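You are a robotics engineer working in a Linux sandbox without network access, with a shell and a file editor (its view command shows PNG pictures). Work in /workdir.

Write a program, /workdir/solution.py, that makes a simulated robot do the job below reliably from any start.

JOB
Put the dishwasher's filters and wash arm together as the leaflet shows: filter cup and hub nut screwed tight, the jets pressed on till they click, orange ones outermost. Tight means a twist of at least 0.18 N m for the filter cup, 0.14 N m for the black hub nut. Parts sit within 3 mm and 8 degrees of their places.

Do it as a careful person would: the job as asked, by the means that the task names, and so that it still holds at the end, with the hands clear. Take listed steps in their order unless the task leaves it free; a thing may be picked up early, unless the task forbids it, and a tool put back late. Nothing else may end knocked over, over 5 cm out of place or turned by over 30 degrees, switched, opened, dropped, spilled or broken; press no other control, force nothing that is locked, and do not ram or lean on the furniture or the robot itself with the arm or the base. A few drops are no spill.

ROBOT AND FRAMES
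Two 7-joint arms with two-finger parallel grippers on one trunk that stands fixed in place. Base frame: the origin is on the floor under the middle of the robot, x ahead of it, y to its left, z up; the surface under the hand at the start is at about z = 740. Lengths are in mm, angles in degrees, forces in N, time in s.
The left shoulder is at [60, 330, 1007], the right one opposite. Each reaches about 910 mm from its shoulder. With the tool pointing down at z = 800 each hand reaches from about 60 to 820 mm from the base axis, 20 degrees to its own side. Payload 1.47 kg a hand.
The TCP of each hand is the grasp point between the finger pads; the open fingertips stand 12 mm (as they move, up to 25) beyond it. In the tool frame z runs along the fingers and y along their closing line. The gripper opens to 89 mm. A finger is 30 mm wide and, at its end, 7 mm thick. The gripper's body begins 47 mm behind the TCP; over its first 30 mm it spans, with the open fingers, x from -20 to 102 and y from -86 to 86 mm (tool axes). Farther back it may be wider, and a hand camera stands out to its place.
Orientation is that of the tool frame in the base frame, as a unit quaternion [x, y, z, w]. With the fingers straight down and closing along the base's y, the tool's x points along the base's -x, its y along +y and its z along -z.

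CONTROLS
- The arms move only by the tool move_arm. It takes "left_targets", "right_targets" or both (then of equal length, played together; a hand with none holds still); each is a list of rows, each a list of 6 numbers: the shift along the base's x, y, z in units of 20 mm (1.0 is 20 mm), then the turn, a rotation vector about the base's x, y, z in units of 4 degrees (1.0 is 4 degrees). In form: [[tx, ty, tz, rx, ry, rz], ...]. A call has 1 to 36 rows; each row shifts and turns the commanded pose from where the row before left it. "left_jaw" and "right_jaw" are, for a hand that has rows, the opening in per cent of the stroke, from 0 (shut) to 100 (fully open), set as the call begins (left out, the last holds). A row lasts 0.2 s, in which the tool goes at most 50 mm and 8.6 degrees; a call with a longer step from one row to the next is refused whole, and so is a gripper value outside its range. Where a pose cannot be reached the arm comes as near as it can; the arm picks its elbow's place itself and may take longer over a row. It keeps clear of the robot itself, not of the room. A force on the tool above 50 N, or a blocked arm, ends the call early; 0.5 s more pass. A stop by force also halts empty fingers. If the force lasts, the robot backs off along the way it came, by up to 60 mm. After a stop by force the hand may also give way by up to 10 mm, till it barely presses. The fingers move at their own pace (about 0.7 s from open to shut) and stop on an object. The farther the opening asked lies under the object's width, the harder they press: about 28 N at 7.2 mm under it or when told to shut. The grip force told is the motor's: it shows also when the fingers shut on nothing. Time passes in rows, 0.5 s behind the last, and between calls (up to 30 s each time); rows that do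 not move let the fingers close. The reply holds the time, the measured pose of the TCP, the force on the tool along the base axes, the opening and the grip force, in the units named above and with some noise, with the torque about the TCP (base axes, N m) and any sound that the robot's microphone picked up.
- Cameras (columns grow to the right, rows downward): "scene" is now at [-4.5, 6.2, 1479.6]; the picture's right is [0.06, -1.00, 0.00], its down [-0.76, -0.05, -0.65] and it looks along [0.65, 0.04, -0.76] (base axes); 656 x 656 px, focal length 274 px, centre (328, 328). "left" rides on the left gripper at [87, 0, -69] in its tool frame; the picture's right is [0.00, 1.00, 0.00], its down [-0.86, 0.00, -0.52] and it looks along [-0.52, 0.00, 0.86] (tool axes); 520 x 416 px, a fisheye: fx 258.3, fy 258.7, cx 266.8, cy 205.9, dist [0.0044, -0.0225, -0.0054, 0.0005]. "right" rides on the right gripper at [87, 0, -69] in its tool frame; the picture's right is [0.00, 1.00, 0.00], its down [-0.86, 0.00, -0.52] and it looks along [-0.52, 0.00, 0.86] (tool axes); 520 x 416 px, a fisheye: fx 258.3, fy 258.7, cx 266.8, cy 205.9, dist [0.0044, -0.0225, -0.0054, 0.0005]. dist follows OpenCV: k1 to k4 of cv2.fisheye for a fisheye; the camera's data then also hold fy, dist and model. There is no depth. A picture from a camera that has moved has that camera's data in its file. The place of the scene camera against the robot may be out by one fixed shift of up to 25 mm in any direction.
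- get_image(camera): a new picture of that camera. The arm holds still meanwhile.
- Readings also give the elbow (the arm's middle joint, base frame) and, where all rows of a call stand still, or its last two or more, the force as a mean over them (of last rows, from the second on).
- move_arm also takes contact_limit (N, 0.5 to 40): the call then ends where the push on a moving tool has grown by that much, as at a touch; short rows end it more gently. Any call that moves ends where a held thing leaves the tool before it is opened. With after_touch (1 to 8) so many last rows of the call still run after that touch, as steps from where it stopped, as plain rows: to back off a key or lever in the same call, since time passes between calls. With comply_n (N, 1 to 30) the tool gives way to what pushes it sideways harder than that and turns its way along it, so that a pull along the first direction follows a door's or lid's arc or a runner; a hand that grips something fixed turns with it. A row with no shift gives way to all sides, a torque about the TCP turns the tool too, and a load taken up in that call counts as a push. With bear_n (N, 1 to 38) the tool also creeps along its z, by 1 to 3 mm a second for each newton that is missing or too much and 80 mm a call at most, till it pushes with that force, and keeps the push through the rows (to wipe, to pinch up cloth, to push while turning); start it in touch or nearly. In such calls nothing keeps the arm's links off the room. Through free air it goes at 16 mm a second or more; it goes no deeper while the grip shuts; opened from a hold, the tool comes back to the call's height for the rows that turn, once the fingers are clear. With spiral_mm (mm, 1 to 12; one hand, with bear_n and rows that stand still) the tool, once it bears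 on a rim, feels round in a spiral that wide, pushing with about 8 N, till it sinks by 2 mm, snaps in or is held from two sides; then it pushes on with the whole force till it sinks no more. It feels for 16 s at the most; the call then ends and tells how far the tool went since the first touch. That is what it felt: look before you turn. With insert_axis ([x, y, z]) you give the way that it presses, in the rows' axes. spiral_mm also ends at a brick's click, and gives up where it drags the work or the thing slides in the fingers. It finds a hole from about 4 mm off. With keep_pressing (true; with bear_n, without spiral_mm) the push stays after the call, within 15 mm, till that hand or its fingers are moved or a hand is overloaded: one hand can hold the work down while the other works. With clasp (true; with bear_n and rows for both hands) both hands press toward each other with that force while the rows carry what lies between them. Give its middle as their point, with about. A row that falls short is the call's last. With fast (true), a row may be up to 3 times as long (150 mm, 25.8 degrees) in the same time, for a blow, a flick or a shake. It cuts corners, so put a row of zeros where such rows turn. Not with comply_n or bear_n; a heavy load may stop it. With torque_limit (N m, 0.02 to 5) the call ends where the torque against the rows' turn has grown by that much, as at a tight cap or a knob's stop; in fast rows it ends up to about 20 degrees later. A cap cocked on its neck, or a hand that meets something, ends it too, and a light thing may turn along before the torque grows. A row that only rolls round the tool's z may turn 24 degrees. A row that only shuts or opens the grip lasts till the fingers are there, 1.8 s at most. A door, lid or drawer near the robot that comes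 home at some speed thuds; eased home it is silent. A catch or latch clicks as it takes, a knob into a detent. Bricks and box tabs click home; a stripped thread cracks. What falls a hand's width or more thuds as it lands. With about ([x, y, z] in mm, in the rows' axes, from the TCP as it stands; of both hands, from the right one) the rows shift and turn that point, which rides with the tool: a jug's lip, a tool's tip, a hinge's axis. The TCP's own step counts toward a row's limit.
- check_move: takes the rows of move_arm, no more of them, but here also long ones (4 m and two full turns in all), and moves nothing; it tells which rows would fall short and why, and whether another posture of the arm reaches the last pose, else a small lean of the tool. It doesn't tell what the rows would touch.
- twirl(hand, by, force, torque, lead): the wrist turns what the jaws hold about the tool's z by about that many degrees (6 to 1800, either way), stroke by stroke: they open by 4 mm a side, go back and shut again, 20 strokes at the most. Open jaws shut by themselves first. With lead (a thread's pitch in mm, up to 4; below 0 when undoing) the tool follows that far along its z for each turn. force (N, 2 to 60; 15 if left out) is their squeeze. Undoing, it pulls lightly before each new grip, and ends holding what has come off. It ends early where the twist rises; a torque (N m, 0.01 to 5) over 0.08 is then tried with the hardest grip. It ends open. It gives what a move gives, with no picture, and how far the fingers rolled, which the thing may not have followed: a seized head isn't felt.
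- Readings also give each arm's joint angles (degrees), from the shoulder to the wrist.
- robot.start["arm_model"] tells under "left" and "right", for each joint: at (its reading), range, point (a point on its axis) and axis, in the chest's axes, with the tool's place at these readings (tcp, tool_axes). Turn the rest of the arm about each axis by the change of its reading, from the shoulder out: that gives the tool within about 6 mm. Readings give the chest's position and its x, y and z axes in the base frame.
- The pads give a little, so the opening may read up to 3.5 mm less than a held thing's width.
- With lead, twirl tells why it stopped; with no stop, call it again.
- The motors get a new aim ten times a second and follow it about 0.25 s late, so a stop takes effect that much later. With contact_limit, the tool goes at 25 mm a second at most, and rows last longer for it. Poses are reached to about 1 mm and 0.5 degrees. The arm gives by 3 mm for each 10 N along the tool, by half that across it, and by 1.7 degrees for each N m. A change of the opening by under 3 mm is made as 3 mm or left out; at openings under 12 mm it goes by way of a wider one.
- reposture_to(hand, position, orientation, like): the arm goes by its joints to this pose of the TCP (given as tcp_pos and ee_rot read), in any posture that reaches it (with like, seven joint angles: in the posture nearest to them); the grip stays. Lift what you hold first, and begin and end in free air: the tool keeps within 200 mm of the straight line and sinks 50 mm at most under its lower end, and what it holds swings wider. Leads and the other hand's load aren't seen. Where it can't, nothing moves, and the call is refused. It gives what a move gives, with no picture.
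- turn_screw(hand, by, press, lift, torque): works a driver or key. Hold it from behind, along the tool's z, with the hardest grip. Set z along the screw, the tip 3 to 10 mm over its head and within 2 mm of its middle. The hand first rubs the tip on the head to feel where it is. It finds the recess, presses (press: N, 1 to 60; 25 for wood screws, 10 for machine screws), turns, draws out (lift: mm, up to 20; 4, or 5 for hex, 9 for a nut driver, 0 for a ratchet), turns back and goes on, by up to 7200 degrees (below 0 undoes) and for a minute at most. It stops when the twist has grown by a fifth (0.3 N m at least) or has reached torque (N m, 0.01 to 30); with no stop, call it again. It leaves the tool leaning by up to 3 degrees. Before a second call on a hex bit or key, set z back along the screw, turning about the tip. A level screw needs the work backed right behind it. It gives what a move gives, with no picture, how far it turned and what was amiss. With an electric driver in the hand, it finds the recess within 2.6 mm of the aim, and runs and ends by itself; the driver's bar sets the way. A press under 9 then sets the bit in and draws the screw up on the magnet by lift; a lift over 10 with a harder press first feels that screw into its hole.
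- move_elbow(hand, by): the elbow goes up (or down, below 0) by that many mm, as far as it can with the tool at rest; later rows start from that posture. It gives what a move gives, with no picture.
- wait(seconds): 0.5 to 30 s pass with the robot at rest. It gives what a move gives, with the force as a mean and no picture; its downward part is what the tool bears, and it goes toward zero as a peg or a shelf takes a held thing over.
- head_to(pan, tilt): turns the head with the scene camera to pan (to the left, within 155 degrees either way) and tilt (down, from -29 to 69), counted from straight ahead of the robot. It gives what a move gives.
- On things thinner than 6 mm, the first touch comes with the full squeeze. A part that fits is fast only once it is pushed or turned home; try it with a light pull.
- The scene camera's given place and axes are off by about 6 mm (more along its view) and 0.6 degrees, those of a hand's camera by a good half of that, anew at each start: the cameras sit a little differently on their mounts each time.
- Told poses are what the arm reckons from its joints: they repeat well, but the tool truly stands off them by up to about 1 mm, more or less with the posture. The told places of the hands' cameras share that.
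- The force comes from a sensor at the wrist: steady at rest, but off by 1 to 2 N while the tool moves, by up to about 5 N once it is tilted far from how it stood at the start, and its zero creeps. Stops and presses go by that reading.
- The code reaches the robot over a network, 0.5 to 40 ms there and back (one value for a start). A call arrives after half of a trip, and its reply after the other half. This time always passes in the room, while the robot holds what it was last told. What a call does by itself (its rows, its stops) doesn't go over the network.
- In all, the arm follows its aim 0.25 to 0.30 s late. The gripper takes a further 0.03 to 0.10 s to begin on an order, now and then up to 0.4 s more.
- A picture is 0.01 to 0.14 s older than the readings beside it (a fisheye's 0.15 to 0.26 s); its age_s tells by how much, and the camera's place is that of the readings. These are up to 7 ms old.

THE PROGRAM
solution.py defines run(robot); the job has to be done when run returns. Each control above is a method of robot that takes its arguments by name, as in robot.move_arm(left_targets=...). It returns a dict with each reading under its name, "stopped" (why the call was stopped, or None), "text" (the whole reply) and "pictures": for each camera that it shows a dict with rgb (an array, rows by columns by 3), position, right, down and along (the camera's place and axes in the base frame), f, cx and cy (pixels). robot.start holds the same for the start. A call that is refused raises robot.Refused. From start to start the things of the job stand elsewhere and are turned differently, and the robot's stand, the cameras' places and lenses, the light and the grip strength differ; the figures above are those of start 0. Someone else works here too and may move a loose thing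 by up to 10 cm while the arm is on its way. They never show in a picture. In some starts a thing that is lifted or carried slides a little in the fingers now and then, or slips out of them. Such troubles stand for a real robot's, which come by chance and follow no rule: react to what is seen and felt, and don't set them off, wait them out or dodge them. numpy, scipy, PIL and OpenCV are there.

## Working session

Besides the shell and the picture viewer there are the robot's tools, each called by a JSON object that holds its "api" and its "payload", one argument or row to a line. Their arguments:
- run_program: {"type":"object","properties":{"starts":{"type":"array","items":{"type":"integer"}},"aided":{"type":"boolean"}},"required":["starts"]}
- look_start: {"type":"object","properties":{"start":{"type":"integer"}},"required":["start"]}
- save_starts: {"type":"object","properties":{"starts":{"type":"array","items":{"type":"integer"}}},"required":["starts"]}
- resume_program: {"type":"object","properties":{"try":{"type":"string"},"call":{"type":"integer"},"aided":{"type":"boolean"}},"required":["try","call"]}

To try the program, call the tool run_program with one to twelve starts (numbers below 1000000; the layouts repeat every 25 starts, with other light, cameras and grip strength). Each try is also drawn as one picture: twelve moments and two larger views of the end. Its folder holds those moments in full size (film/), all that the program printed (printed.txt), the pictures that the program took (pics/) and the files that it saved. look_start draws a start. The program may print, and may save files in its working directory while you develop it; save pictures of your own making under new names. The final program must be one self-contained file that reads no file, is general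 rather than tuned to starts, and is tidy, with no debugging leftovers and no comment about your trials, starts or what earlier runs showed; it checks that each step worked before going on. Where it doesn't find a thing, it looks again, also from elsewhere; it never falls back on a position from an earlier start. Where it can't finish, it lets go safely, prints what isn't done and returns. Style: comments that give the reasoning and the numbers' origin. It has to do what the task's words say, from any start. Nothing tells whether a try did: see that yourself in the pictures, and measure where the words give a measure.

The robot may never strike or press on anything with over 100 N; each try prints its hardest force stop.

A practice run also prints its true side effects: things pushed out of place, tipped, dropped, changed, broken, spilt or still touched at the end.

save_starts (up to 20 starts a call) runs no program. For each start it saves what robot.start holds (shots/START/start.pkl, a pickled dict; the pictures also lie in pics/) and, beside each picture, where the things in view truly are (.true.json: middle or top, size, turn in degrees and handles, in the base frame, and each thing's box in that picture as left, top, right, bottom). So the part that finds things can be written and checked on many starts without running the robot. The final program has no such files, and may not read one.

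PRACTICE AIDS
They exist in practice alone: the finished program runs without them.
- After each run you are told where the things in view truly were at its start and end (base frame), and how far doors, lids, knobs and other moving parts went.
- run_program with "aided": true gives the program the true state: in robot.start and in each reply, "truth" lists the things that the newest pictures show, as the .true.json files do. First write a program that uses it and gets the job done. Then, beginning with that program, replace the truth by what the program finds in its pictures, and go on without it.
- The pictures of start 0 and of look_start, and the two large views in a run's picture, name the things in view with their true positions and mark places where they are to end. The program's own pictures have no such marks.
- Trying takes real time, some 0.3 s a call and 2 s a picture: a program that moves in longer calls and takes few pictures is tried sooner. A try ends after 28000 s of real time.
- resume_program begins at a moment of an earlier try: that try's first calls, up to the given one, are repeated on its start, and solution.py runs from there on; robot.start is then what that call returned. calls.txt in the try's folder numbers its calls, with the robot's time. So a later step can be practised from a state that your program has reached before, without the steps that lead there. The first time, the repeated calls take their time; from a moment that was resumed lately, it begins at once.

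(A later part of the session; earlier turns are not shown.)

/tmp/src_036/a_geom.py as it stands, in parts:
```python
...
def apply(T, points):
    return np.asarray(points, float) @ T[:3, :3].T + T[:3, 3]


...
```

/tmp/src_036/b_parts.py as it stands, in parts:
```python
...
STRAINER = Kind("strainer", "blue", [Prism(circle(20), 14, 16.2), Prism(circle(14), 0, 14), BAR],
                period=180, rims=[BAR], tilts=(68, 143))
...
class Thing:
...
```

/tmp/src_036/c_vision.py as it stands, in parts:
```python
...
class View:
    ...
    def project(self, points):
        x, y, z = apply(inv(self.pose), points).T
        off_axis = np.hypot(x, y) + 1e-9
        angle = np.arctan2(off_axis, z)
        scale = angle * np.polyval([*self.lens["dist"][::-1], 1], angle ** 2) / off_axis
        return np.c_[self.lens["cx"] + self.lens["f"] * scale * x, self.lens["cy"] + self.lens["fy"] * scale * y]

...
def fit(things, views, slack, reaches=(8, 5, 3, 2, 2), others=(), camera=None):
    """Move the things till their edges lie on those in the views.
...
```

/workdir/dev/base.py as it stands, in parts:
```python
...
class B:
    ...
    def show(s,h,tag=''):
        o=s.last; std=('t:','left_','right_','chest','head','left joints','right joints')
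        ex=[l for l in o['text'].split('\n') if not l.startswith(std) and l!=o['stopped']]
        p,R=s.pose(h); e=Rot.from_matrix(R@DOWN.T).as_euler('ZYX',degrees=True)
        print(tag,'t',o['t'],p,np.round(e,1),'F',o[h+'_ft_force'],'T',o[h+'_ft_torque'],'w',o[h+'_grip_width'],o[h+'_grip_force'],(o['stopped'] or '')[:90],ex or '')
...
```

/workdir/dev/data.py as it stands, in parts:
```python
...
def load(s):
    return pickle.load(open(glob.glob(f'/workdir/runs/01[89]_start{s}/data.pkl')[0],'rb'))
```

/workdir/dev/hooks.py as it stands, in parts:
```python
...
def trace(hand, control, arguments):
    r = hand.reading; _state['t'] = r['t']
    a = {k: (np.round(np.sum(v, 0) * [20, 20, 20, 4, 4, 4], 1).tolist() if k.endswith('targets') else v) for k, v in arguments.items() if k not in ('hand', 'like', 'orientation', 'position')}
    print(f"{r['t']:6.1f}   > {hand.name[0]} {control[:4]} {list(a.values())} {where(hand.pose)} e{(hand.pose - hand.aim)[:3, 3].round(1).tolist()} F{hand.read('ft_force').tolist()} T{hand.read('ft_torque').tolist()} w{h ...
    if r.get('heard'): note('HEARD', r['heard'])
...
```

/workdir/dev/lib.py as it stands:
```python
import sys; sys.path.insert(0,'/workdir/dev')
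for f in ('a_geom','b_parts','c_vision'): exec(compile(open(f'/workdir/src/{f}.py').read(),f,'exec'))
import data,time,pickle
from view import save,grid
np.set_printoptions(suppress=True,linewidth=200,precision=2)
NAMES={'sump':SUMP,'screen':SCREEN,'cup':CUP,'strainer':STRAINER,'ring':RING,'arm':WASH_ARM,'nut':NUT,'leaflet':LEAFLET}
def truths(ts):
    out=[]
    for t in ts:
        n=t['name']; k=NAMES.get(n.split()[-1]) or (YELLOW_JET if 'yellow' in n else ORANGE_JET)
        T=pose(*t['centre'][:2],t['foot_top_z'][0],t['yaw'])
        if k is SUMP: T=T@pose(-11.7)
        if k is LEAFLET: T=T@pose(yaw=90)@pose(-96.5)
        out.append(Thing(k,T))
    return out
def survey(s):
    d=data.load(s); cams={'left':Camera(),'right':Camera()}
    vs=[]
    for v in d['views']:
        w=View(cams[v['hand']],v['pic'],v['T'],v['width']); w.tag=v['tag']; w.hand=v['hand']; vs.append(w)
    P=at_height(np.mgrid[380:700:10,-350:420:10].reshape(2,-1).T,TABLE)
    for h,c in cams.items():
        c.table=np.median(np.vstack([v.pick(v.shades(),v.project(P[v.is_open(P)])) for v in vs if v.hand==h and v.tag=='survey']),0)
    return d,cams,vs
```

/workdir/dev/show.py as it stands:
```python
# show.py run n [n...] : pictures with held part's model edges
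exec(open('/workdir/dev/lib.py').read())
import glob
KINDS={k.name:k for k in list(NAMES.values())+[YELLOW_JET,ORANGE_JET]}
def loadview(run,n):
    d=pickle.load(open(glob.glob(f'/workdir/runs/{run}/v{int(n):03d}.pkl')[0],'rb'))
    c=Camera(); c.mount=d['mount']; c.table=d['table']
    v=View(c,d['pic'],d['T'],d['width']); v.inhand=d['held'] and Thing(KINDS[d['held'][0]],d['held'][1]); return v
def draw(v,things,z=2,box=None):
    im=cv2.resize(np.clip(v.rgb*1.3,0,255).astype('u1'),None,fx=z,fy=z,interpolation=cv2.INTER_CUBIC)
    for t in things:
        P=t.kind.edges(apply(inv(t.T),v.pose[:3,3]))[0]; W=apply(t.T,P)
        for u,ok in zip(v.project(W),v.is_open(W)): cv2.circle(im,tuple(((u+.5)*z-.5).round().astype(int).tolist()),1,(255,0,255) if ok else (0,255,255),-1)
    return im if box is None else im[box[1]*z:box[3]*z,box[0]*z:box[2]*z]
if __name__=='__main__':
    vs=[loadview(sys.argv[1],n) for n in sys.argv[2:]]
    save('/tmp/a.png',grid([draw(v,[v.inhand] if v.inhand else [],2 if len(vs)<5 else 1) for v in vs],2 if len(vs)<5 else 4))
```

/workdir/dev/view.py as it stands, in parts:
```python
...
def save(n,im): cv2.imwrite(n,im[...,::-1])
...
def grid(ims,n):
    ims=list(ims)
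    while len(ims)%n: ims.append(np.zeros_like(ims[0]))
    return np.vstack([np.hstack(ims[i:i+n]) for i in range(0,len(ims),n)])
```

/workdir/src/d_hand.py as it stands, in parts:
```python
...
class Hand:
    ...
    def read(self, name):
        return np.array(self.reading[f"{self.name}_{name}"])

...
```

{"api": "run_program", "payload": {
  "starts": [0,3,8,25,29,31,32,35,36,38]
}}

```text
start 0: the program ran to its end; ended at 1541 s after 1186 calls; force stops 0; side effects: none; picture: runs/036_start0/film.png
truly, at the start (base frame, mm): dishwasher sump middle [713.0, 226.0, 796.0], turned -43.0 degrees; steel filter screen middle [521.0, 57.0, 750.0], turned 90.0 degrees; blue strainer middle [523.0, 276.0, 754.0], turned -102.0 degrees; green bearing ring middle [718.0, 418.0, 744.0], turned 93.0 degrees; white wash arm middle [730.0, -116.0, 751.0], turned 75.0 degrees; filter cup middle [652.0, 430.0, 760.0], turned -138.0 degrees; black hub nut middle [715.0, -399.0, 749.0], turned 3.0 degrees; yellow jet middle [592.0, -76.0, 747.0], turned 127.0 degrees; yellow jet middle [633.0, 2.0, 747.0], turned -44.0 degrees; orange jet middle [593.0, -171.0, 747.0], turned -9.0 degrees; orange jet middle [615.0, -257.0, 747.0], turned 164.0 degrees
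truly, at the end (base frame, mm): dishwasher sump middle [685.0, 256.0, 796.0], turned 77.0 degrees; steel filter screen middle [683.0, 244.0, 790.0], turned 77.0 degrees; blue strainer middle [674.0, 208.0, 794.0], turned -102.0 degrees; white wash arm middle [686.0, 260.0, 834.0], turned 76.0 degrees; filter cup middle [674.0, 208.0, 774.0], turned -102.0 degrees; black hub nut middle [686.0, 259.0, 848.0], turned 95.0 degrees; yellow jet middle [671.0, 199.0, 844.0], turned -4.0 degrees; yellow jet middle [701.0, 320.0, 844.0], turned -180.0 degrees; orange jet middle [657.0, 147.0, 844.0], turned -142.0 degrees; orange jet middle [715.0, 372.0, 845.0], turned 46.0 degrees
The unit is put together.

start 3: the program ran to its end; ended at 1540 s after 1191 calls; force stops 0; side effects: none; picture: runs/036_start3/film.png
truly, at the start (base frame, mm): dishwasher sump middle [713.0, -43.0, 796.0], turned -78.0 degrees; steel filter screen middle [595.0, 235.0, 750.0], turned 110.0 degrees; blue strainer middle [706.0, 478.0, 754.0], turned -127.0 degrees; green bearing ring middle [525.0, 118.0, 744.0], turned -4.0 degrees; white wash arm middle [849.0, -327.0, 751.0], turned -50.0 degrees; filter cup middle [586.0, 429.0, 760.0], turned -157.0 degrees; black hub nut middle [596.0, -157.0, 749.0], turned 170.0 degrees; yellow jet middle [551.0, -358.0, 747.0], turned 136.0 degrees; yellow jet middle [672.0, 115.0, 747.0], turned -54.0 degrees; orange jet middle [417.0, -62.0, 747.0], turned -123.0 degrees; orange jet middle [504.0, -223.0, 747.0], turned 56.0 degrees
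truly, at the end (base frame, mm): dishwasher sump middle [614.0, -30.0, 796.0], turned -48.0 degrees; steel filter screen middle [606.0, -22.0, 790.0], turned -48.0 degrees; blue strainer middle [582.0, 6.0, 794.0], turned 132.0 degrees; white wash arm middle [617.0, -33.0, 834.0], turned -48.0 degrees; filter cup middle [582.0, 5.0, 774.0], turned 27.0 degrees; black hub nut middle [617.0, -33.0, 848.0], turned 64.0 degrees; yellow jet middle [659.0, -80.0, 844.0], turned -162.0 degrees; yellow jet middle [576.0, 13.0, 844.0], turned -66.0 degrees; orange jet middle [695.0, -120.0, 844.0], turned 176.0 degrees; orange jet middle [539.0, 53.0, 844.0], turned -72.0 degrees
The unit is put together.

start 8: the program ran to its end; ended at 1734 s after 1310 calls; force stops 0; side effects: none; picture: runs/036_start8/film.png
truly, at the start (base frame, mm): dishwasher sump middle [469.0, -7.0, 796.0], turned 143.0 degrees; steel filter screen middle [489.0, 233.0, 750.0], turned -106.0 degrees; blue strainer middle [655.0, 44.0, 754.0], turned 30.0 degrees; green bearing ring middle [752.0, 309.0, 744.0], turned -174.0 degrees; white wash arm middle [633.0, -201.0, 751.0], turned -88.0 degrees; filter cup middle [576.0, 366.0, 760.0], turned 111.0 degrees; black hub nut middle [715.0, -183.0, 749.0], turned -39.0 degrees; yellow jet middle [550.0, -320.0, 747.0], turned 55.0 degrees; yellow jet middle [449.0, -183.0, 747.0], turned 86.0 degrees; orange jet middle [340.0, -204.0, 747.0], turned 9.0 degrees; orange jet middle [552.0, -160.0, 747.0], turned 130.0 degrees
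truly, at the end (base frame, mm): dishwasher sump middle [469.0, -7.0, 796.0], turned 143.0 degrees; steel filter screen middle [479.0, -14.0, 790.0], turned 144.0 degrees; blue strainer middle [508.0, -35.0, 794.0], turned 142.0 degrees; white wash arm middle [466.0, -5.0, 834.0], turned 144.0 degrees; filter cup middle [508.0, -36.0, 774.0], turned 174.0 degrees; black hub nut middle [466.0, -5.0, 848.0], turned 53.0 degrees; yellow jet middle [416.0, 32.0, 844.0], turned -52.0 degrees; yellow jet middle [516.0, -42.0, 845.0], turned -33.0 degrees; orange jet middle [559.0, -74.0, 844.0], turned 57.0 degrees; orange jet middle [372.0, 64.0, 844.0], turned 8.0 degrees
Trying again: the wash arm is no longer in the fingers.
Trying again: the wash arm is not to be seen on the spindle.
The unit is put together.

start 25: the program ran to its end; ended at 1569 s after 1178 calls; force stops 0; side effects: none; picture: runs/036_start25/film.png
truly, at the start (base frame, mm): dishwasher sump middle [713.0, 226.0, 796.0], turned -43.0 degrees; steel filter screen middle [521.0, 57.0, 750.0], turned 90.0 degrees; blue strainer middle [523.0, 276.0, 754.0], turned -102.0 degrees; green bearing ring middle [718.0, 418.0, 744.0], turned 93.0 degrees; white wash arm middle [730.0, -116.0, 751.0], turned 75.0 degrees; filter cup middle [652.0, 430.0, 760.0], turned -138.0 degrees; black hub nut middle [715.0, -399.0, 749.0], turned 3.0 degrees; yellow jet middle [592.0, -76.0, 747.0], turned 127.0 degrees; yellow jet middle [633.0, 2.0, 747.0], turned -44.0 degrees; orange jet middle [593.0, -171.0, 747.0], turned -9.0 degrees; orange jet middle [615.0, -257.0, 747.0], turned 164.0 degrees
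truly, at the end (base frame, mm): dishwasher sump middle [682.0, 240.0, 796.0], turned 77.0 degrees; steel filter screen middle [679.0, 229.0, 790.0], turned 77.0 degrees; blue strainer middle [671.0, 192.0, 794.0], turned -103.0 degrees; white wash arm middle [683.0, 244.0, 834.0], turned 76.0 degrees; filter cup middle [671.0, 193.0, 774.0], turned -167.0 degrees; black hub nut middle [683.0, 243.0, 848.0], turned 69.0 degrees; yellow jet middle [668.0, 184.0, 844.0], turned 1.0 degrees; yellow jet middle [698.0, 304.0, 844.0], turned 180.0 degrees; orange jet middle [655.0, 131.0, 845.0], turned 40.0 degrees; orange jet middle [711.0, 356.0, 845.0], turned 55.0 degrees
The unit is put together.

start 29: the program ran to its end; ended at 1473 s after 1101 calls; force stops 0; side effects: none; picture: runs/036_start29/film.png
truly, at the start (base frame, mm): dishwasher sump middle [580.0, 18.0, 796.0], turned 105.0 degrees; steel filter screen middle [721.0, 312.0, 750.0], turned 94.0 degrees; blue strainer middle [484.0, 431.0, 754.0], turned -26.0 degrees; green bearing ring middle [752.0, 101.0, 744.0], turned -91.0 degrees; white wash arm middle [820.0, -283.0, 751.0], turned 105.0 degrees; filter cup middle [694.0, 479.0, 760.0], turned 60.0 degrees; black hub nut middle [613.0, -245.0, 749.0], turned 134.0 degrees; yellow jet middle [621.0, 208.0, 747.0], turned 60.0 degrees; yellow jet middle [719.0, -209.0, 747.0], turned -32.0 degrees; orange jet middle [696.0, 137.0, 747.0], turned 77.0 degrees; orange jet middle [489.0, -153.0, 747.0], turned 98.0 degrees
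truly, at the end (base frame, mm): dishwasher sump middle [580.0, 18.0, 796.0], turned 105.0 degrees; steel filter screen middle [583.0, 7.0, 790.0], turned 105.0 degrees; blue strainer middle [593.0, -29.0, 794.0], turned -73.0 degrees; white wash arm middle [579.0, 22.0, 834.0], turned -76.0 degrees; filter cup middle [593.0, -29.0, 774.0], turned 36.0 degrees; black hub nut middle [579.0, 21.0, 848.0], turned -48.0 degrees; yellow jet middle [564.0, 82.0, 845.0], turned 159.0 degrees; yellow jet middle [593.0, -39.0, 844.0], turned -179.0 degrees; orange jet middle [606.0, -91.0, 845.0], turned 73.0 degrees; orange jet middle [551.0, 134.0, 845.0], turned -64.0 degrees
Trying again: the screen is not where it was.
The unit is put together.

start 31: the program ran to its end; ended at 1641 s after 1213 calls; force stops 0; side effects: none; picture: runs/036_start31/film.png
truly, at the start (base frame, mm): dishwasher sump middle [561.0, -137.0, 796.0], turned -87.0 degrees; steel filter screen middle [752.0, 162.0, 750.0], turned -36.0 degrees; blue strainer middle [424.0, 253.0, 754.0], turned 2.0 degrees; green bearing ring middle [721.0, 301.0, 744.0], turned -4.0 degrees; white wash arm middle [776.0, -156.0, 751.0], turned -77.0 degrees; filter cup middle [590.0, 376.0, 760.0], turned 137.0 degrees; black hub nut middle [720.0, -337.0, 749.0], turned -153.0 degrees; yellow jet middle [536.0, 81.0, 747.0], turned 75.0 degrees; yellow jet middle [672.0, -255.0, 747.0], turned -44.0 degrees; orange jet middle [531.0, 40.0, 747.0], turned -3.0 degrees; orange jet middle [464.0, -169.0, 747.0], turned -178.0 degrees
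truly, at the end (base frame, mm): dishwasher sump middle [561.0, -137.0, 796.0], turned -87.0 degrees; steel filter screen middle [560.0, -125.0, 790.0], turned -87.0 degrees; blue strainer middle [558.0, -89.0, 794.0], turned 93.0 degrees; green bearing ring middle [561.0, -141.0, 818.0], turned -73.0 degrees; white wash arm middle [561.0, -141.0, 834.0], turned 93.0 degrees; filter cup middle [559.0, -89.0, 774.0], turned -69.0 degrees; black hub nut middle [561.0, -141.0, 848.0], turned -42.0 degrees; yellow jet middle [558.0, -79.0, 845.0], turned -86.0 degrees; yellow jet middle [564.0, -203.0, 844.0], turned -111.0 degrees; orange jet middle [555.0, -25.0, 845.0], turned -172.0 degrees; orange jet middle [567.0, -257.0, 845.0], turned -86.0 degrees
Trying again: the bearing ring is no longer in the fingers.
The unit is put together.

start 32: the program ran to its end; ended at 1616 s after 1241 calls; force stops 0; side effects: none; picture: runs/036_start32/film.png
truly, at the start (base frame, mm): dishwasher sump middle [659.0, 1.0, 796.0], turned 4.0 degrees; steel filter screen middle [523.0, 218.0, 750.0], turned -151.0 degrees; blue strainer middle [426.0, 401.0, 754.0], turned 172.0 degrees; green bearing ring middle [674.0, 334.0, 744.0], turned 24.0 degrees; white wash arm middle [688.0, -319.0, 751.0], turned 109.0 degrees; filter cup middle [632.0, 426.0, 760.0], turned 17.0 degrees; black hub nut middle [480.0, -224.0, 749.0], turned 93.0 degrees; yellow jet middle [433.0, -35.0, 747.0], turned -113.0 degrees; yellow jet middle [430.0, -327.0, 747.0], turned 106.0 degrees; orange jet middle [483.0, -53.0, 747.0], turned 1.0 degrees; orange jet middle [501.0, 79.0, 747.0], turned -90.0 degrees
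truly, at the end (base frame, mm): dishwasher sump middle [632.0, 53.0, 796.0], turned 63.0 degrees; steel filter screen middle [626.0, 42.0, 790.0], turned 63.0 degrees; blue strainer middle [610.0, 10.0, 794.0], turned 60.0 degrees; white wash arm middle [634.0, 57.0, 834.0], turned 63.0 degrees; filter cup middle [610.0, 10.0, 774.0], turned 50.0 degrees; black hub nut middle [634.0, 56.0, 848.0], turned -84.0 degrees; yellow jet middle [662.0, 112.0, 844.0], turned -33.0 degrees; yellow jet middle [606.0, 1.0, 844.0], turned -26.0 degrees; orange jet middle [686.0, 160.0, 844.0], turned -31.0 degrees; orange jet middle [582.0, -47.0, 845.0], turned -91.0 degrees
Trying again: the strainer is not where it was.
The unit is put together.

start 35: the program ran to its end; ended at 1597 s after 1234 calls; force stops 0; side effects: none; picture: runs/036_start35/film.png
truly, at the start (base frame, mm): dishwasher sump middle [535.0, 136.0, 796.0], turned -165.0 degrees; steel filter screen middle [453.0, 320.0, 750.0], turned 150.0 degrees; blue strainer middle [706.0, 277.0, 754.0], turned -18.0 degrees; green bearing ring middle [615.0, 452.0, 744.0], turned 153.0 degrees; white wash arm middle [717.0, -195.0, 751.0], turned 91.0 degrees; filter cup middle [716.0, 146.0, 760.0], turned 115.0 degrees; black hub nut middle [421.0, 18.0, 749.0], turned 37.0 degrees; yellow jet middle [657.0, -114.0, 747.0], turned -71.0 degrees; yellow jet middle [638.0, -67.0, 747.0], turned 154.0 degrees; orange jet middle [573.0, -309.0, 747.0], turned 146.0 degrees; orange jet middle [441.0, -123.0, 747.0], turned -49.0 degrees
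truly, at the end (base frame, mm): dishwasher sump middle [535.0, 136.0, 796.0], turned -165.0 degrees; steel filter screen middle [546.0, 139.0, 790.0], turned -165.0 degrees; blue strainer middle [582.0, 149.0, 794.0], turned 17.0 degrees; white wash arm middle [531.0, 135.0, 834.0], turned 15.0 degrees; filter cup middle [581.0, 149.0, 774.0], turned -144.0 degrees; black hub nut middle [531.0, 136.0, 848.0], turned 122.0 degrees; yellow jet middle [591.0, 152.0, 844.0], turned -142.0 degrees; yellow jet middle [471.0, 119.0, 844.0], turned 131.0 degrees; orange jet middle [643.0, 166.0, 844.0], turned -36.0 degrees; orange jet middle [419.0, 105.0, 844.0], turned -58.0 degrees
Trying again: the yellow jet is not where it was.
The unit is put together.

start 36: the program ran to its end; ended at 1715 s after 1284 calls; force stops 0; side effects: none; picture: runs/036_start36/film.png
truly, at the start (base frame, mm): dishwasher sump middle [685.0, 61.0, 796.0], turned 34.0 degrees; steel filter screen middle [630.0, 327.0, 750.0], turned 84.0 degrees; blue strainer middle [808.0, 424.0, 754.0], turned -3.0 degrees; green bearing ring middle [527.0, 390.0, 744.0], turned 27.0 degrees; white wash arm middle [694.0, -341.0, 751.0], turned -107.0 degrees; filter cup middle [765.0, 222.0, 760.0], turned 50.0 degrees; black hub nut middle [498.0, -79.0, 749.0], turned -151.0 degrees; yellow jet middle [452.0, 85.0, 747.0], turned 135.0 degrees; yellow jet middle [537.0, 129.0, 747.0], turned 178.0 degrees; orange jet middle [523.0, 74.0, 747.0], turned 1.0 degrees; orange jet middle [578.0, -257.0, 747.0], turned -73.0 degrees
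truly, at the end (base frame, mm): dishwasher sump middle [646.0, 84.0, 796.0], turned 66.0 degrees; steel filter screen middle [642.0, 73.0, 790.0], turned 67.0 degrees; blue strainer middle [627.0, 40.0, 794.0], turned -114.0 degrees; white wash arm middle [648.0, 88.0, 834.0], turned -113.0 degrees; filter cup middle [626.0, 40.0, 774.0], turned 96.0 degrees; black hub nut middle [647.0, 87.0, 848.0], turned -108.0 degrees; yellow jet middle [672.0, 144.0, 844.0], turned -20.0 degrees; yellow jet middle [623.0, 31.0, 845.0], turned 125.0 degrees; orange jet middle [602.0, -19.0, 844.0], turned -90.0 degrees; orange jet middle [694.0, 194.0, 845.0], turned -89.0 degrees
Trying again: the strainer is not where it was.
Trying again: the wash arm is no longer in the fingers.
The unit is put together.

start 38: the program ran to its end; ended at 1560 s after 1231 calls; force stops 0; side effects: none; picture: runs/036_start38/film.png
truly, at the start (base frame, mm): dishwasher sump middle [477.0, 221.0, 796.0], turned -98.0 degrees; steel filter screen middle [779.0, 524.0, 750.0], turned 172.0 degrees; blue strainer middle [735.0, 347.0, 754.0], turned 37.0 degrees; green bearing ring middle [762.0, 423.0, 744.0], turned -119.0 degrees; white wash arm middle [727.0, -154.0, 751.0], turned -72.0 degrees; filter cup middle [602.0, 492.0, 760.0], turned -140.0 degrees; black hub nut middle [528.0, -204.0, 749.0], turned -179.0 degrees; yellow jet middle [616.0, 122.0, 747.0], turned -89.0 degrees; yellow jet middle [629.0, -58.0, 747.0], turned 106.0 degrees; orange jet middle [454.0, -101.0, 747.0], turned -77.0 degrees; orange jet middle [675.0, 81.0, 747.0], turned 94.0 degrees
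truly, at the end (base frame, mm): dishwasher sump middle [477.0, 221.0, 796.0], turned -98.0 degrees; steel filter screen middle [478.0, 233.0, 790.0], turned -98.0 degrees; blue strainer middle [484.0, 268.0, 794.0], turned -100.0 degrees; white wash arm middle [476.0, 217.0, 834.0], turned -96.0 degrees; filter cup middle [483.0, 269.0, 774.0], turned 47.0 degrees; black hub nut middle [476.0, 217.0, 848.0], turned -91.0 degrees; yellow jet middle [469.0, 155.0, 844.0], turned -40.0 degrees; yellow jet middle [483.0, 278.0, 845.0], turned 160.0 degrees; orange jet middle [489.0, 332.0, 845.0], turned -8.0 degrees; orange jet middle [463.0, 102.0, 844.0], turned -48.0 degrees
Trying again: the wash arm does not go into its seat.
The unit is put together.
```

```bash
cd /workdir; rm -rf /tmp/src_036; cp -r src /tmp/src_036; mkdir -p bak; cp -r src bak/src_036; cat > dev/sum.py <<'E'
"""sum.py RUN: one line per try"""
import sys,glob,re
for d in sorted(glob.glob(f'/workdir/runs/{sys.argv[1]}_*'),key=lambda s:int(s.split('start')[1])):
    L=open(d+'/log.txt').read()
    heard=[h for h in re.findall(r'HEARD (.*)',L)]
    tight=[t.split()[-1] for t in re.findall(r'tighten \[(.*?)\]',L,re.S)]
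    slid=[s for s in re.findall(r'slid ([\d.]+)',L) if float(s)>2]
    chk=[(sum(float(x)**2 for x in c.split()[:3])**.5, sum(float(x)**2 for x in c.split()[3:5])**.5) for c in re.findall(r'CHECK [a-z ]+\[(.*?)\]',L)]
    print(d.split('start')[1],'snap',heard.count('snap'),[h for h in heard if h!='snap'],'tight',*tight,'| slid',*slid,'| pecks',L.count('  seated'),'proud',*[f'{float(p):.1f}' for p in re.findall(r'proud ([-\d.]+)',L)],'| chk',*(f'{max(c[i] for c in chk):.1f}' for i in (0,1) if chk),'| fit',min(re.findall(r'measure [a-z ]+[2-9] ([\d.]+)',L),default=''),min(re.findall(r'inhand [a-z ]+ ([\d.]+)',L),default=''),min(re.findall(r'base [a-z ]+ ([\d.]+)',L),default=''))
E
python dev/sum.py 036; ls runs/036_start38 | grep -v pkl; du -sh runs; df -h . | tail -1
```

```text
0 snap 4 [] tight 0.58 0.3 | slid | pecks 6 proud -1.3 -0.9 -1.1 -1.0 | chk 1.0 1.2 | fit 0.68 0.70 0.75
3 snap 4 [] tight 0.31 0.25 | slid 2.24 | pecks 11 proud -0.4 -2.1 -0.4 -1.8 | chk 0.9 1.2 | fit 0.84 0.74 0.59
8 snap 4 [] tight 0.52 0.32 | slid 2.35 | pecks 8 proud -0.8 -1.2 -0.0 -1.2 | chk 1.1 1.6 | fit 0.71 0.54 0.88
25 snap 4 [] tight 0.5 0.34 | slid | pecks 6 proud -0.5 -0.6 -2.4 -0.9 | chk 0.9 0.7 | fit 0.68 0.64 0.59
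29 snap 4 [] tight 0.51 0.26 | slid 6.89 2.16 | pecks 10 proud -1.7 -2.0 -1.7 -1.6 | chk 0.8 1.0 | fit 0.79 0.63 0.43
31 snap 4 [] tight 0.43 0.26 | slid 2.28 | pecks 6 proud -1.6 -2.1 -2.0 -1.5 | chk 2.0 1.0 | fit 0.62 0.67 0.80
32 snap 4 [] tight 0.32 0.28 | slid 2.17 | pecks 8 proud -0.6 -2.3 0.1 -1.7 | chk 0.9 1.4 | fit 0.32 0.45 0.72
35 snap 4 [] tight 0.55 0.3 | slid | pecks 6 proud -0.4 0.5 -1.1 -1.1 | chk 1.0 0.7 | fit 0.69 0.68 0.75
36 snap 4 [] tight 0.34 0.26 | slid 2.05 3.92 | pecks 6 proud -0.7 -1.4 -2.9 -1.3 | chk 1.3 1.1 | fit 0.44 0.76 0.72
38 snap 4 [] tight 0.43 0.26 | slid 3.35 2.55 2.23 3.21 | pecks 19 proud -0.9 -1.9 -1.7 -1.5 | chk 0.7 1.1 | fit 0.72 0.65 0.38
calls.txt
film
film.png
log.txt
pics
printed.txt
solution.py
trace.txt
5.7G	runs
/dev/vda        252G  7.2G   75G   9% /
```

```bash
cd /workdir; f(){ grep -v "carried\|  sump\|CHECKPOINT\|stroke" runs/036_start$1/log.txt | grep -B$2 -A$3 "$4" | sed 's/stock.*\((.wash arm[^)]*)[^)]*)\).*missing/stock \1 missing/' | cut -c1-170; echo; }; f 8 3 4 "TROUBLE the wash"; f 38 17 5 "TROUBLE the wash"; f 36 2 2 "TROUBLE the wash"
```

```text
 522.5   locate wash arm (633.6,-202.1,739.9;92.0) tilt 0.00 moved 0.16
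 532.2   measure wash arm 1 0.87 (633.6,-202.0,739.9;92.1) change [-0.04  0.13  0.    0.   -0.    0.09]
 535.0   taken wash arm width 43.90 off [-0.66  0.    0.05]
 537.8 TROUBLE the wash arm is no longer in the fingers
 639.6 stock ('wash arm', '(609.8,-161.2,740.2;106.1)', 0) missing []
 639.6 fetch wash arm right turn 0
 654.9   measure screen 3 1.00 (479.4,-15.1,780.1;144.0) change [-0.01 -0.75  0.2   0.   -0.   -0.05]
 667.2   locate wash arm (610.0,-161.4,739.8;106.0) tilt 0.00 moved 0.30
--
1483.8   rock 6 [0.6 0.3 2.7]
1494.5 HEARD snap
1509.2   measure screen 3 0.88 (479.2,-14.2,780.3;143.6) change [ 0.36  0.1   0.23  0.   -0.   -0.19]
1509.2 TROUBLE the wash arm is not to be seen on the spindle
1614.3 stock ('wash arm', '(467.8,-5.5,822.8;-34.0)', 0) missing []
1627.5   measure screen 3 1.00 (479.5,-15.0,780.2;143.9) change [-0.12 -0.65 -0.01  0.   -0.   -0.13]
1627.5   arm (467.1,-5.6,822.8;-34.3) [-0.28  0.24  0.04  0.    0.   -0.03]
1638.1   measure screen 3 1.00 (479.0,-14.6,780.2;143.9) change [-0.18  0.2   0.03  0.   -0.    0.14]

 585.4   measure wash arm 1 0.89 (726.8,-153.8,740.1;108.3) change [-0.06 -0.11  0.   -0.   -0.    0.07]
 587.9   taken wash arm width 44.10 off [-0.26 -0.   -0.6 ]
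 605.2   inhand wash arm 0.88 slid 2.55 [ 0.99 -0.37  2.13  0.54 -0.04  0.14]
 605.2   base screen 1.00
 611.9   seated wash arm 0.00 0.00 off [0.09 0.4  3.19] F [0.6 0.4 1.4]
 614.1   seated wash arm 0.96 0.90 off [0.09 1.1  3.19] F [-0.8  0.8  0.7]
 616.6   seated wash arm -0.78 -0.10 off [-0.01  0.2   3.19] F [0.5 4.4 0.6]
 618.9   seated wash arm -0.78 0.90 off [-0.41  0.5   3.09] F [0.  1.9 1.4]
 621.4   seated wash arm 0.96 -0.10 off [0.29 0.1  3.09] F [0.2 3.8 0.7]
 623.8   seated wash arm 0.09 -0.60 off [-0.01  0.2   3.09] F [0.8 4.3 0.7]
 626.0   seated wash arm 0.09 1.40 off [0.29 0.4  3.09] F [-0.3  1.2  1.4]
 628.4   seated wash arm 1.09 2.14 off [0.39 1.1  3.19] F [-2.6 -0.3  1. ]
 630.7   seated wash arm -0.91 -1.33 off [-0.01  0.3   3.19] F [0.  3.5 0.6]
 633.2   seated wash arm -1.91 0.40 off [-0.71  0.1   3.29] F [ 2.3  5.8 -1.2]
 635.7   seated wash arm 2.09 0.40 off [0.29 0.3  3.09] F [-0.2  2.4  1.5]
 638.1   seated wash arm 1.09 -1.33 off [ 0.29 -0.2   3.19] F [-1.3  3.3  1.3]
 640.3   seated wash arm -0.91 2.14 off [0.39 0.2  3.09] F [0.  0.6 1.4]
 642.6 TROUBLE the wash arm does not go into its seat
 661.6 fetch wash arm left turn 0
 677.3   measure screen 3 1.00 (478.4,233.8,780.6;-97.5) change [ 0.18  0.38  0.33 -0.   -0.   -0.24]
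 689.5   locate wash arm (480.7,25.0,740.2;172.7) tilt 0.00 moved 1.22
 698.0   measure wash arm 1 0.88 (480.8,24.7,740.2;172.7) change [ 0.07 -0.27  0.   -0.   -0.   -0.04]
 700.7   taken wash arm width 44.10 off [-0.09  0.    0.12]

 708.5   measure wash arm 1 0.87 (694.1,-340.5,739.7;72.9) change [-0.11  0.3   0.   -0.   -0.    0.08]
 711.2   taken wash arm width 44.10 off [ 0.47 -0.   -0.1 ]
 715.0 TROUBLE the wash arm is no longer in the fingers
 820.1 stock ('wash arm', '(670.7,-303.2,740.6;89.7)', 0) missing []
 838.3   locate wash arm (670.9,-303.2,740.1;89.6) tilt 0.00 moved 0.24
```

```bash
cd /workdir; grep -h -B1 "tighten" runs/036_start{0,8,25,29,35,3}/log.txt | grep -v "^--" | cut -c1-170; grep -h "hardest\|crack" runs/036_start0/printed.txt runs/03*/log.txt | head; grep -B3 "TROUBLE the strainer" runs/036_start32/log.txt runs/036_start36/log.txt | cut -c1-190; grep -h "inhand.* 0.45 \|base.* 0.38\|base.* 0.43" runs/036*/log.txt; sed -n '/taken wash arm/,/TROUBLE/p' runs/036_start8/trace.txt | head -4 | cut -c1-200
```

```text
 372.2   stroke 295 100 [-0.7 -0.2 -3.5] [ 0.7  0.2 -0.1] [-0.15 -0.18 -0.16] True
 379.0   tighten [0.04 0.14 0.23 0.18 0.64 0.58]
 824.2   stroke 2052 108 [  0.    0.7 -14.3] [-0.2  1.9  0.6] [ 0.01 -0.02 -0.03] True
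 881.9   tighten [-0.07 -0.05 -0.06  0.12  0.13  0.14  0.08  0.16  0.17  0.18  0.17  0.18  0.19  0.19  0.19  0.2   0.21  0.23  0.21  0.22  0.21  0.23  0.23  0.23  0.24  0
 331.9   stroke 350 100 [ 0.4 -0.2 -2.4] [ 0.6  0.7 -0.4] [-0.42  0.11 -0.3 ] True
 340.2   tighten [ 0.19 -0.03 -0.04  0.28  0.26  0.5   0.52]
 845.4   stroke 2052 108 [ -0.3   0.4 -13.9] [-1.   0.  -0.1] [-0.02  0.07 -0.14] True
 894.1   tighten [-0.1  -0.07 -0.08  0.06  0.04  0.08  0.05  0.08  0.07  0.07  0.09  0.03  0.14 -0.01  0.09  0.2   0.08  0.1   0.18  0.03  0.09  0.05  0.16  0.06  0.12  0
 382.9   stroke 356 105 [ 0.1  0.2 -2.8] [-1.  -0.5  0.6] [ 0.23 -0.58  0.02] True
 389.9   tighten [-0.09  0.15  0.16  0.12  0.51  0.5 ]
 839.5   stroke 2072 108 [ -0.1   0.1 -13.8] [-0.4 -0.4 -0.4] [ 0.06 -0.08 -0.11] True
 881.6   tighten [-0.09 -0.05  0.01  0.11  0.12  0.13  0.13  0.13  0.16  0.15  0.15  0.17  0.18  0.16  0.15  0.19  0.17  0.14  0.22  0.22  0.21  0.22  0.22  0.21  0.21  0
 471.4   stroke 298 100 [ 0.  -0.3 -3.3] [ 2.1 -0.6  0.3] [-0.04  0.44 -0.07] True
 490.9   tighten [-0.03 -0.06 -0.01  0.06  0.24  0.14  0.14  0.21  0.26  0.3   0.17  0.44  0.23  0.41  0.22  0.54  0.51]
 944.6   stroke 2052 108 [  0.   -0.3 -14.4] [ 0.  -1.4  0.1] [ 0.02 -0.01 -0.11] True
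 980.2   tighten [-0.08 -0.03 -0.02  0.12  0.11  0.01  0.13  0.12  0.14  0.1   0.17  0.19  0.2   0.18  0.08  0.22  0.2   0.23  0.21  0.24  0.23  0.18  0.22  0.24  0.21  0
 319.7   stroke 298 100 [-0.4  0.4 -3.2] [-0.2  0.2  0. ] [-0.17 -0.01 -0.26] True
 336.8   tighten [-0.2  -0.02 -0.12  0.27  0.18  0.2   0.17  0.07  0.02  0.41  0.02  0.49  0.27  0.58  0.55]
 702.4   stroke 2121 108 [  0.3  -0.3 -14.5] [ 0.2 -0.1 -0.3] [ 0.02  0.   -0.12] True
 738.9   tighten [-0.06 -0.1  -0.08 -0.04  0.    0.07 -0.02  0.1   0.01  0.05 -0.01 -0.01  0.19  0.19  0.08  0.05  0.1  -0.08  0.15  0.21  0.19  0.22  0.18  0.09  0.08 -0
 419.5   stroke 348 50 [ 0.3 -0.5 -1.9] [-0.3  0.3  0.7] [ 0.09 -0.08 -0.26] True
 425.2   tighten [0.18 0.14 0.06 0.37 0.31]
 847.0   stroke 2102 108 [  0.1  -0.2 -13.6] [ 0.  -0.5  0.4] [ 0.09 -0.01 -0.08] True
 891.6   tighten [-0.07 -0.07 -0.07  0.09  0.1   0.11  0.12  0.13  0.14  0.15  0.15  0.15  0.16  0.16  0.18  0.19  0.16  0.17  0.18  0.19  0.22  0.2   0.2   0.22  0.24  0
runs/036_start32/log.txt- 491.6   measure screen 3 0.99 (626.5,42.3,779.8;62.7) change [-0.3  -0.3  -0.05 -0.    0.   -0.02]
runs/036_start32/log.txt- 491.6   sump 0.64 (626.8,42.8,739.7;62.7) spindle [633.65  56.09 739.7 ] screen [-0.53  0.09 40.12 -0.    0.   -0.03]
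runs/036_start32/log.txt- 491.6   measure strainer 3 0.32 (608.5,7.4,779.0;63.0) change [-1.27 -2.46 -0.68  1.32 -0.82  0.25]
runs/036_start32/log.txt: 491.6 TROUBLE the strainer is not where it was
--
runs/036_start36/log.txt- 510.6   measure screen 3 1.00 (642.0,73.1,780.1;66.4) change [ 0.64 -0.23 -0.1  -0.    0.   -0.04]
runs/036_start36/log.txt- 510.6   sump 0.69 (641.5,73.5,740.0;66.4) spindle [647.46  87.25 740.03] screen [-0.13 -0.6  40.04 -0.   -0.    0.01]
runs/036_start36/log.txt- 510.6   measure strainer 3 0.44 (626.0,38.3,779.3;66.9) change [-0.64 -1.34 -0.68  0.96 -0.24  0.45]
runs/036_start36/log.txt: 510.6 TROUBLE the strainer is not where it was
1417.7   base wash arm 0.43
1149.5   inhand yellow jet 0.67 slid 0.99 [-0.58 -0.21 -0.62  0.45 -0.99  0.07]
 469.9   inhand strainer 0.45 slid 1.47 [ 0.94  0.69 -0.35 -1.49  1.78  0.08]
1135.6   inhand yellow jet 0.72 slid 0.89 [-0.02  0.24 -0.3  -2.84  0.45  0.06]
 230.9   base sump 0.38
 517.4   inhand bearing ring 0.82 slid 0.97 [-0.55  0.36  0.45  0.66 -0.89 -0.01]
 535.0   taken wash arm width 43.90 off [-0.66  0.    0.05]
 536.4   > r move [[0.2, -0.7, 30.0, 0.2, 0.0, -0.0]] (633.3,-203.0,796.5;91.9) e[-0.5, -0.2, 0.3] F[-0.1, -0.2, -0.9] T[0.03, -0.02, -0.01] w43.9  
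 537.8   > r repo [] (617.9,-168.9,830.0;99.1) e[0.0, 0.0, 0.0] F[0.0, -0.1, -0.2] T[0.02, -0.01, -0.01] w0.0 stopped (right hand): the held thing left the tool; the commanded pose 
 537.8 TROUBLE the wash arm is no longer in the fingers
```

```bash
cd /workdir; cat > /tmp/s.py <<'E'
__name__='x'
exec(open('/workdir/dev/show.py').read())
import re
ims=[]
for s in (0,3,8,25,29,31,32,35,36,38):
    run=f'036_start{s}'
    txt=open(f'runs/{run}/trace.txt').read()
    i=re.search(r'measure strainer 3',txt).start()
    ns=[int(n) for n in re.findall(r'pic (\d+)',txt[:i])[-3:]]
    cp=pickle.load(open(f'runs/{run}/cp_5.pkl','rb'))
    things=[Thing(KINDS[n],T) for n,T in cp['fixed'][:1]+cp['mounted']]
    vs=[loadview(run,n) for n in ns]; out=[]
    for reaches in ((8,5,3,2,2),(5,3,2,2),(3,2,2,2)):
      for others in (things[:-1],things[:-2]):
        t=Thing(STRAINER,things[-1].T); sh=fit([t],vs,[2,2,2,2,2,3],reaches,others); out.append(f'{sh:.2f}/{norm((t.T-things[-1].T)[:3,3]):.1f}')
    print(s,*out)
    if s in (32,36):
        for v in vs:
            u=v.project(apply(things[-1].T,[[0,0,20]]))[0].astype(int); r=65
            ims.append(draw(v,[things[-1]],3,(u[0]-r,max(0,u[1]-r),u[0]+r,max(0,u[1]-r)+2*r)))
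save('/tmp/a.png',grid(ims,3))
E
python /tmp/s.py
```

```text
0 0.71/1.0 0.81/1.0 0.68/1.0 0.81/1.0 0.68/1.0 0.81/1.0
3 0.86/0.9 0.88/0.9 0.86/0.9 0.88/0.9 0.86/0.9 0.88/0.9
8 0.82/1.0 0.89/1.4 0.82/1.0 0.89/1.4 0.82/1.0 0.89/1.4
25 0.73/0.9 0.89/0.7 0.73/0.9 0.89/0.7 0.73/0.9 0.89/0.7
29 0.79/0.6 0.87/0.7 0.77/0.6 0.87/0.7 0.79/0.6 0.87/0.7
31 0.62/2.0 0.82/0.7 0.84/0.7 0.82/0.7 0.84/0.7 0.82/0.7
32 0.38/3.4 0.72/1.0 0.59/0.8 0.72/1.0 0.59/0.8 0.72/1.0
35 0.80/1.0 0.93/0.8 0.86/0.9 0.93/0.8 0.86/0.9 0.93/0.8
36 0.42/2.4 0.78/0.9 0.69/0.9 0.78/0.9 0.69/0.9 0.78/0.9
38 0.79/0.7 0.72/0.4 0.79/0.7 0.72/0.4 0.77/0.7 0.72/0.4
```

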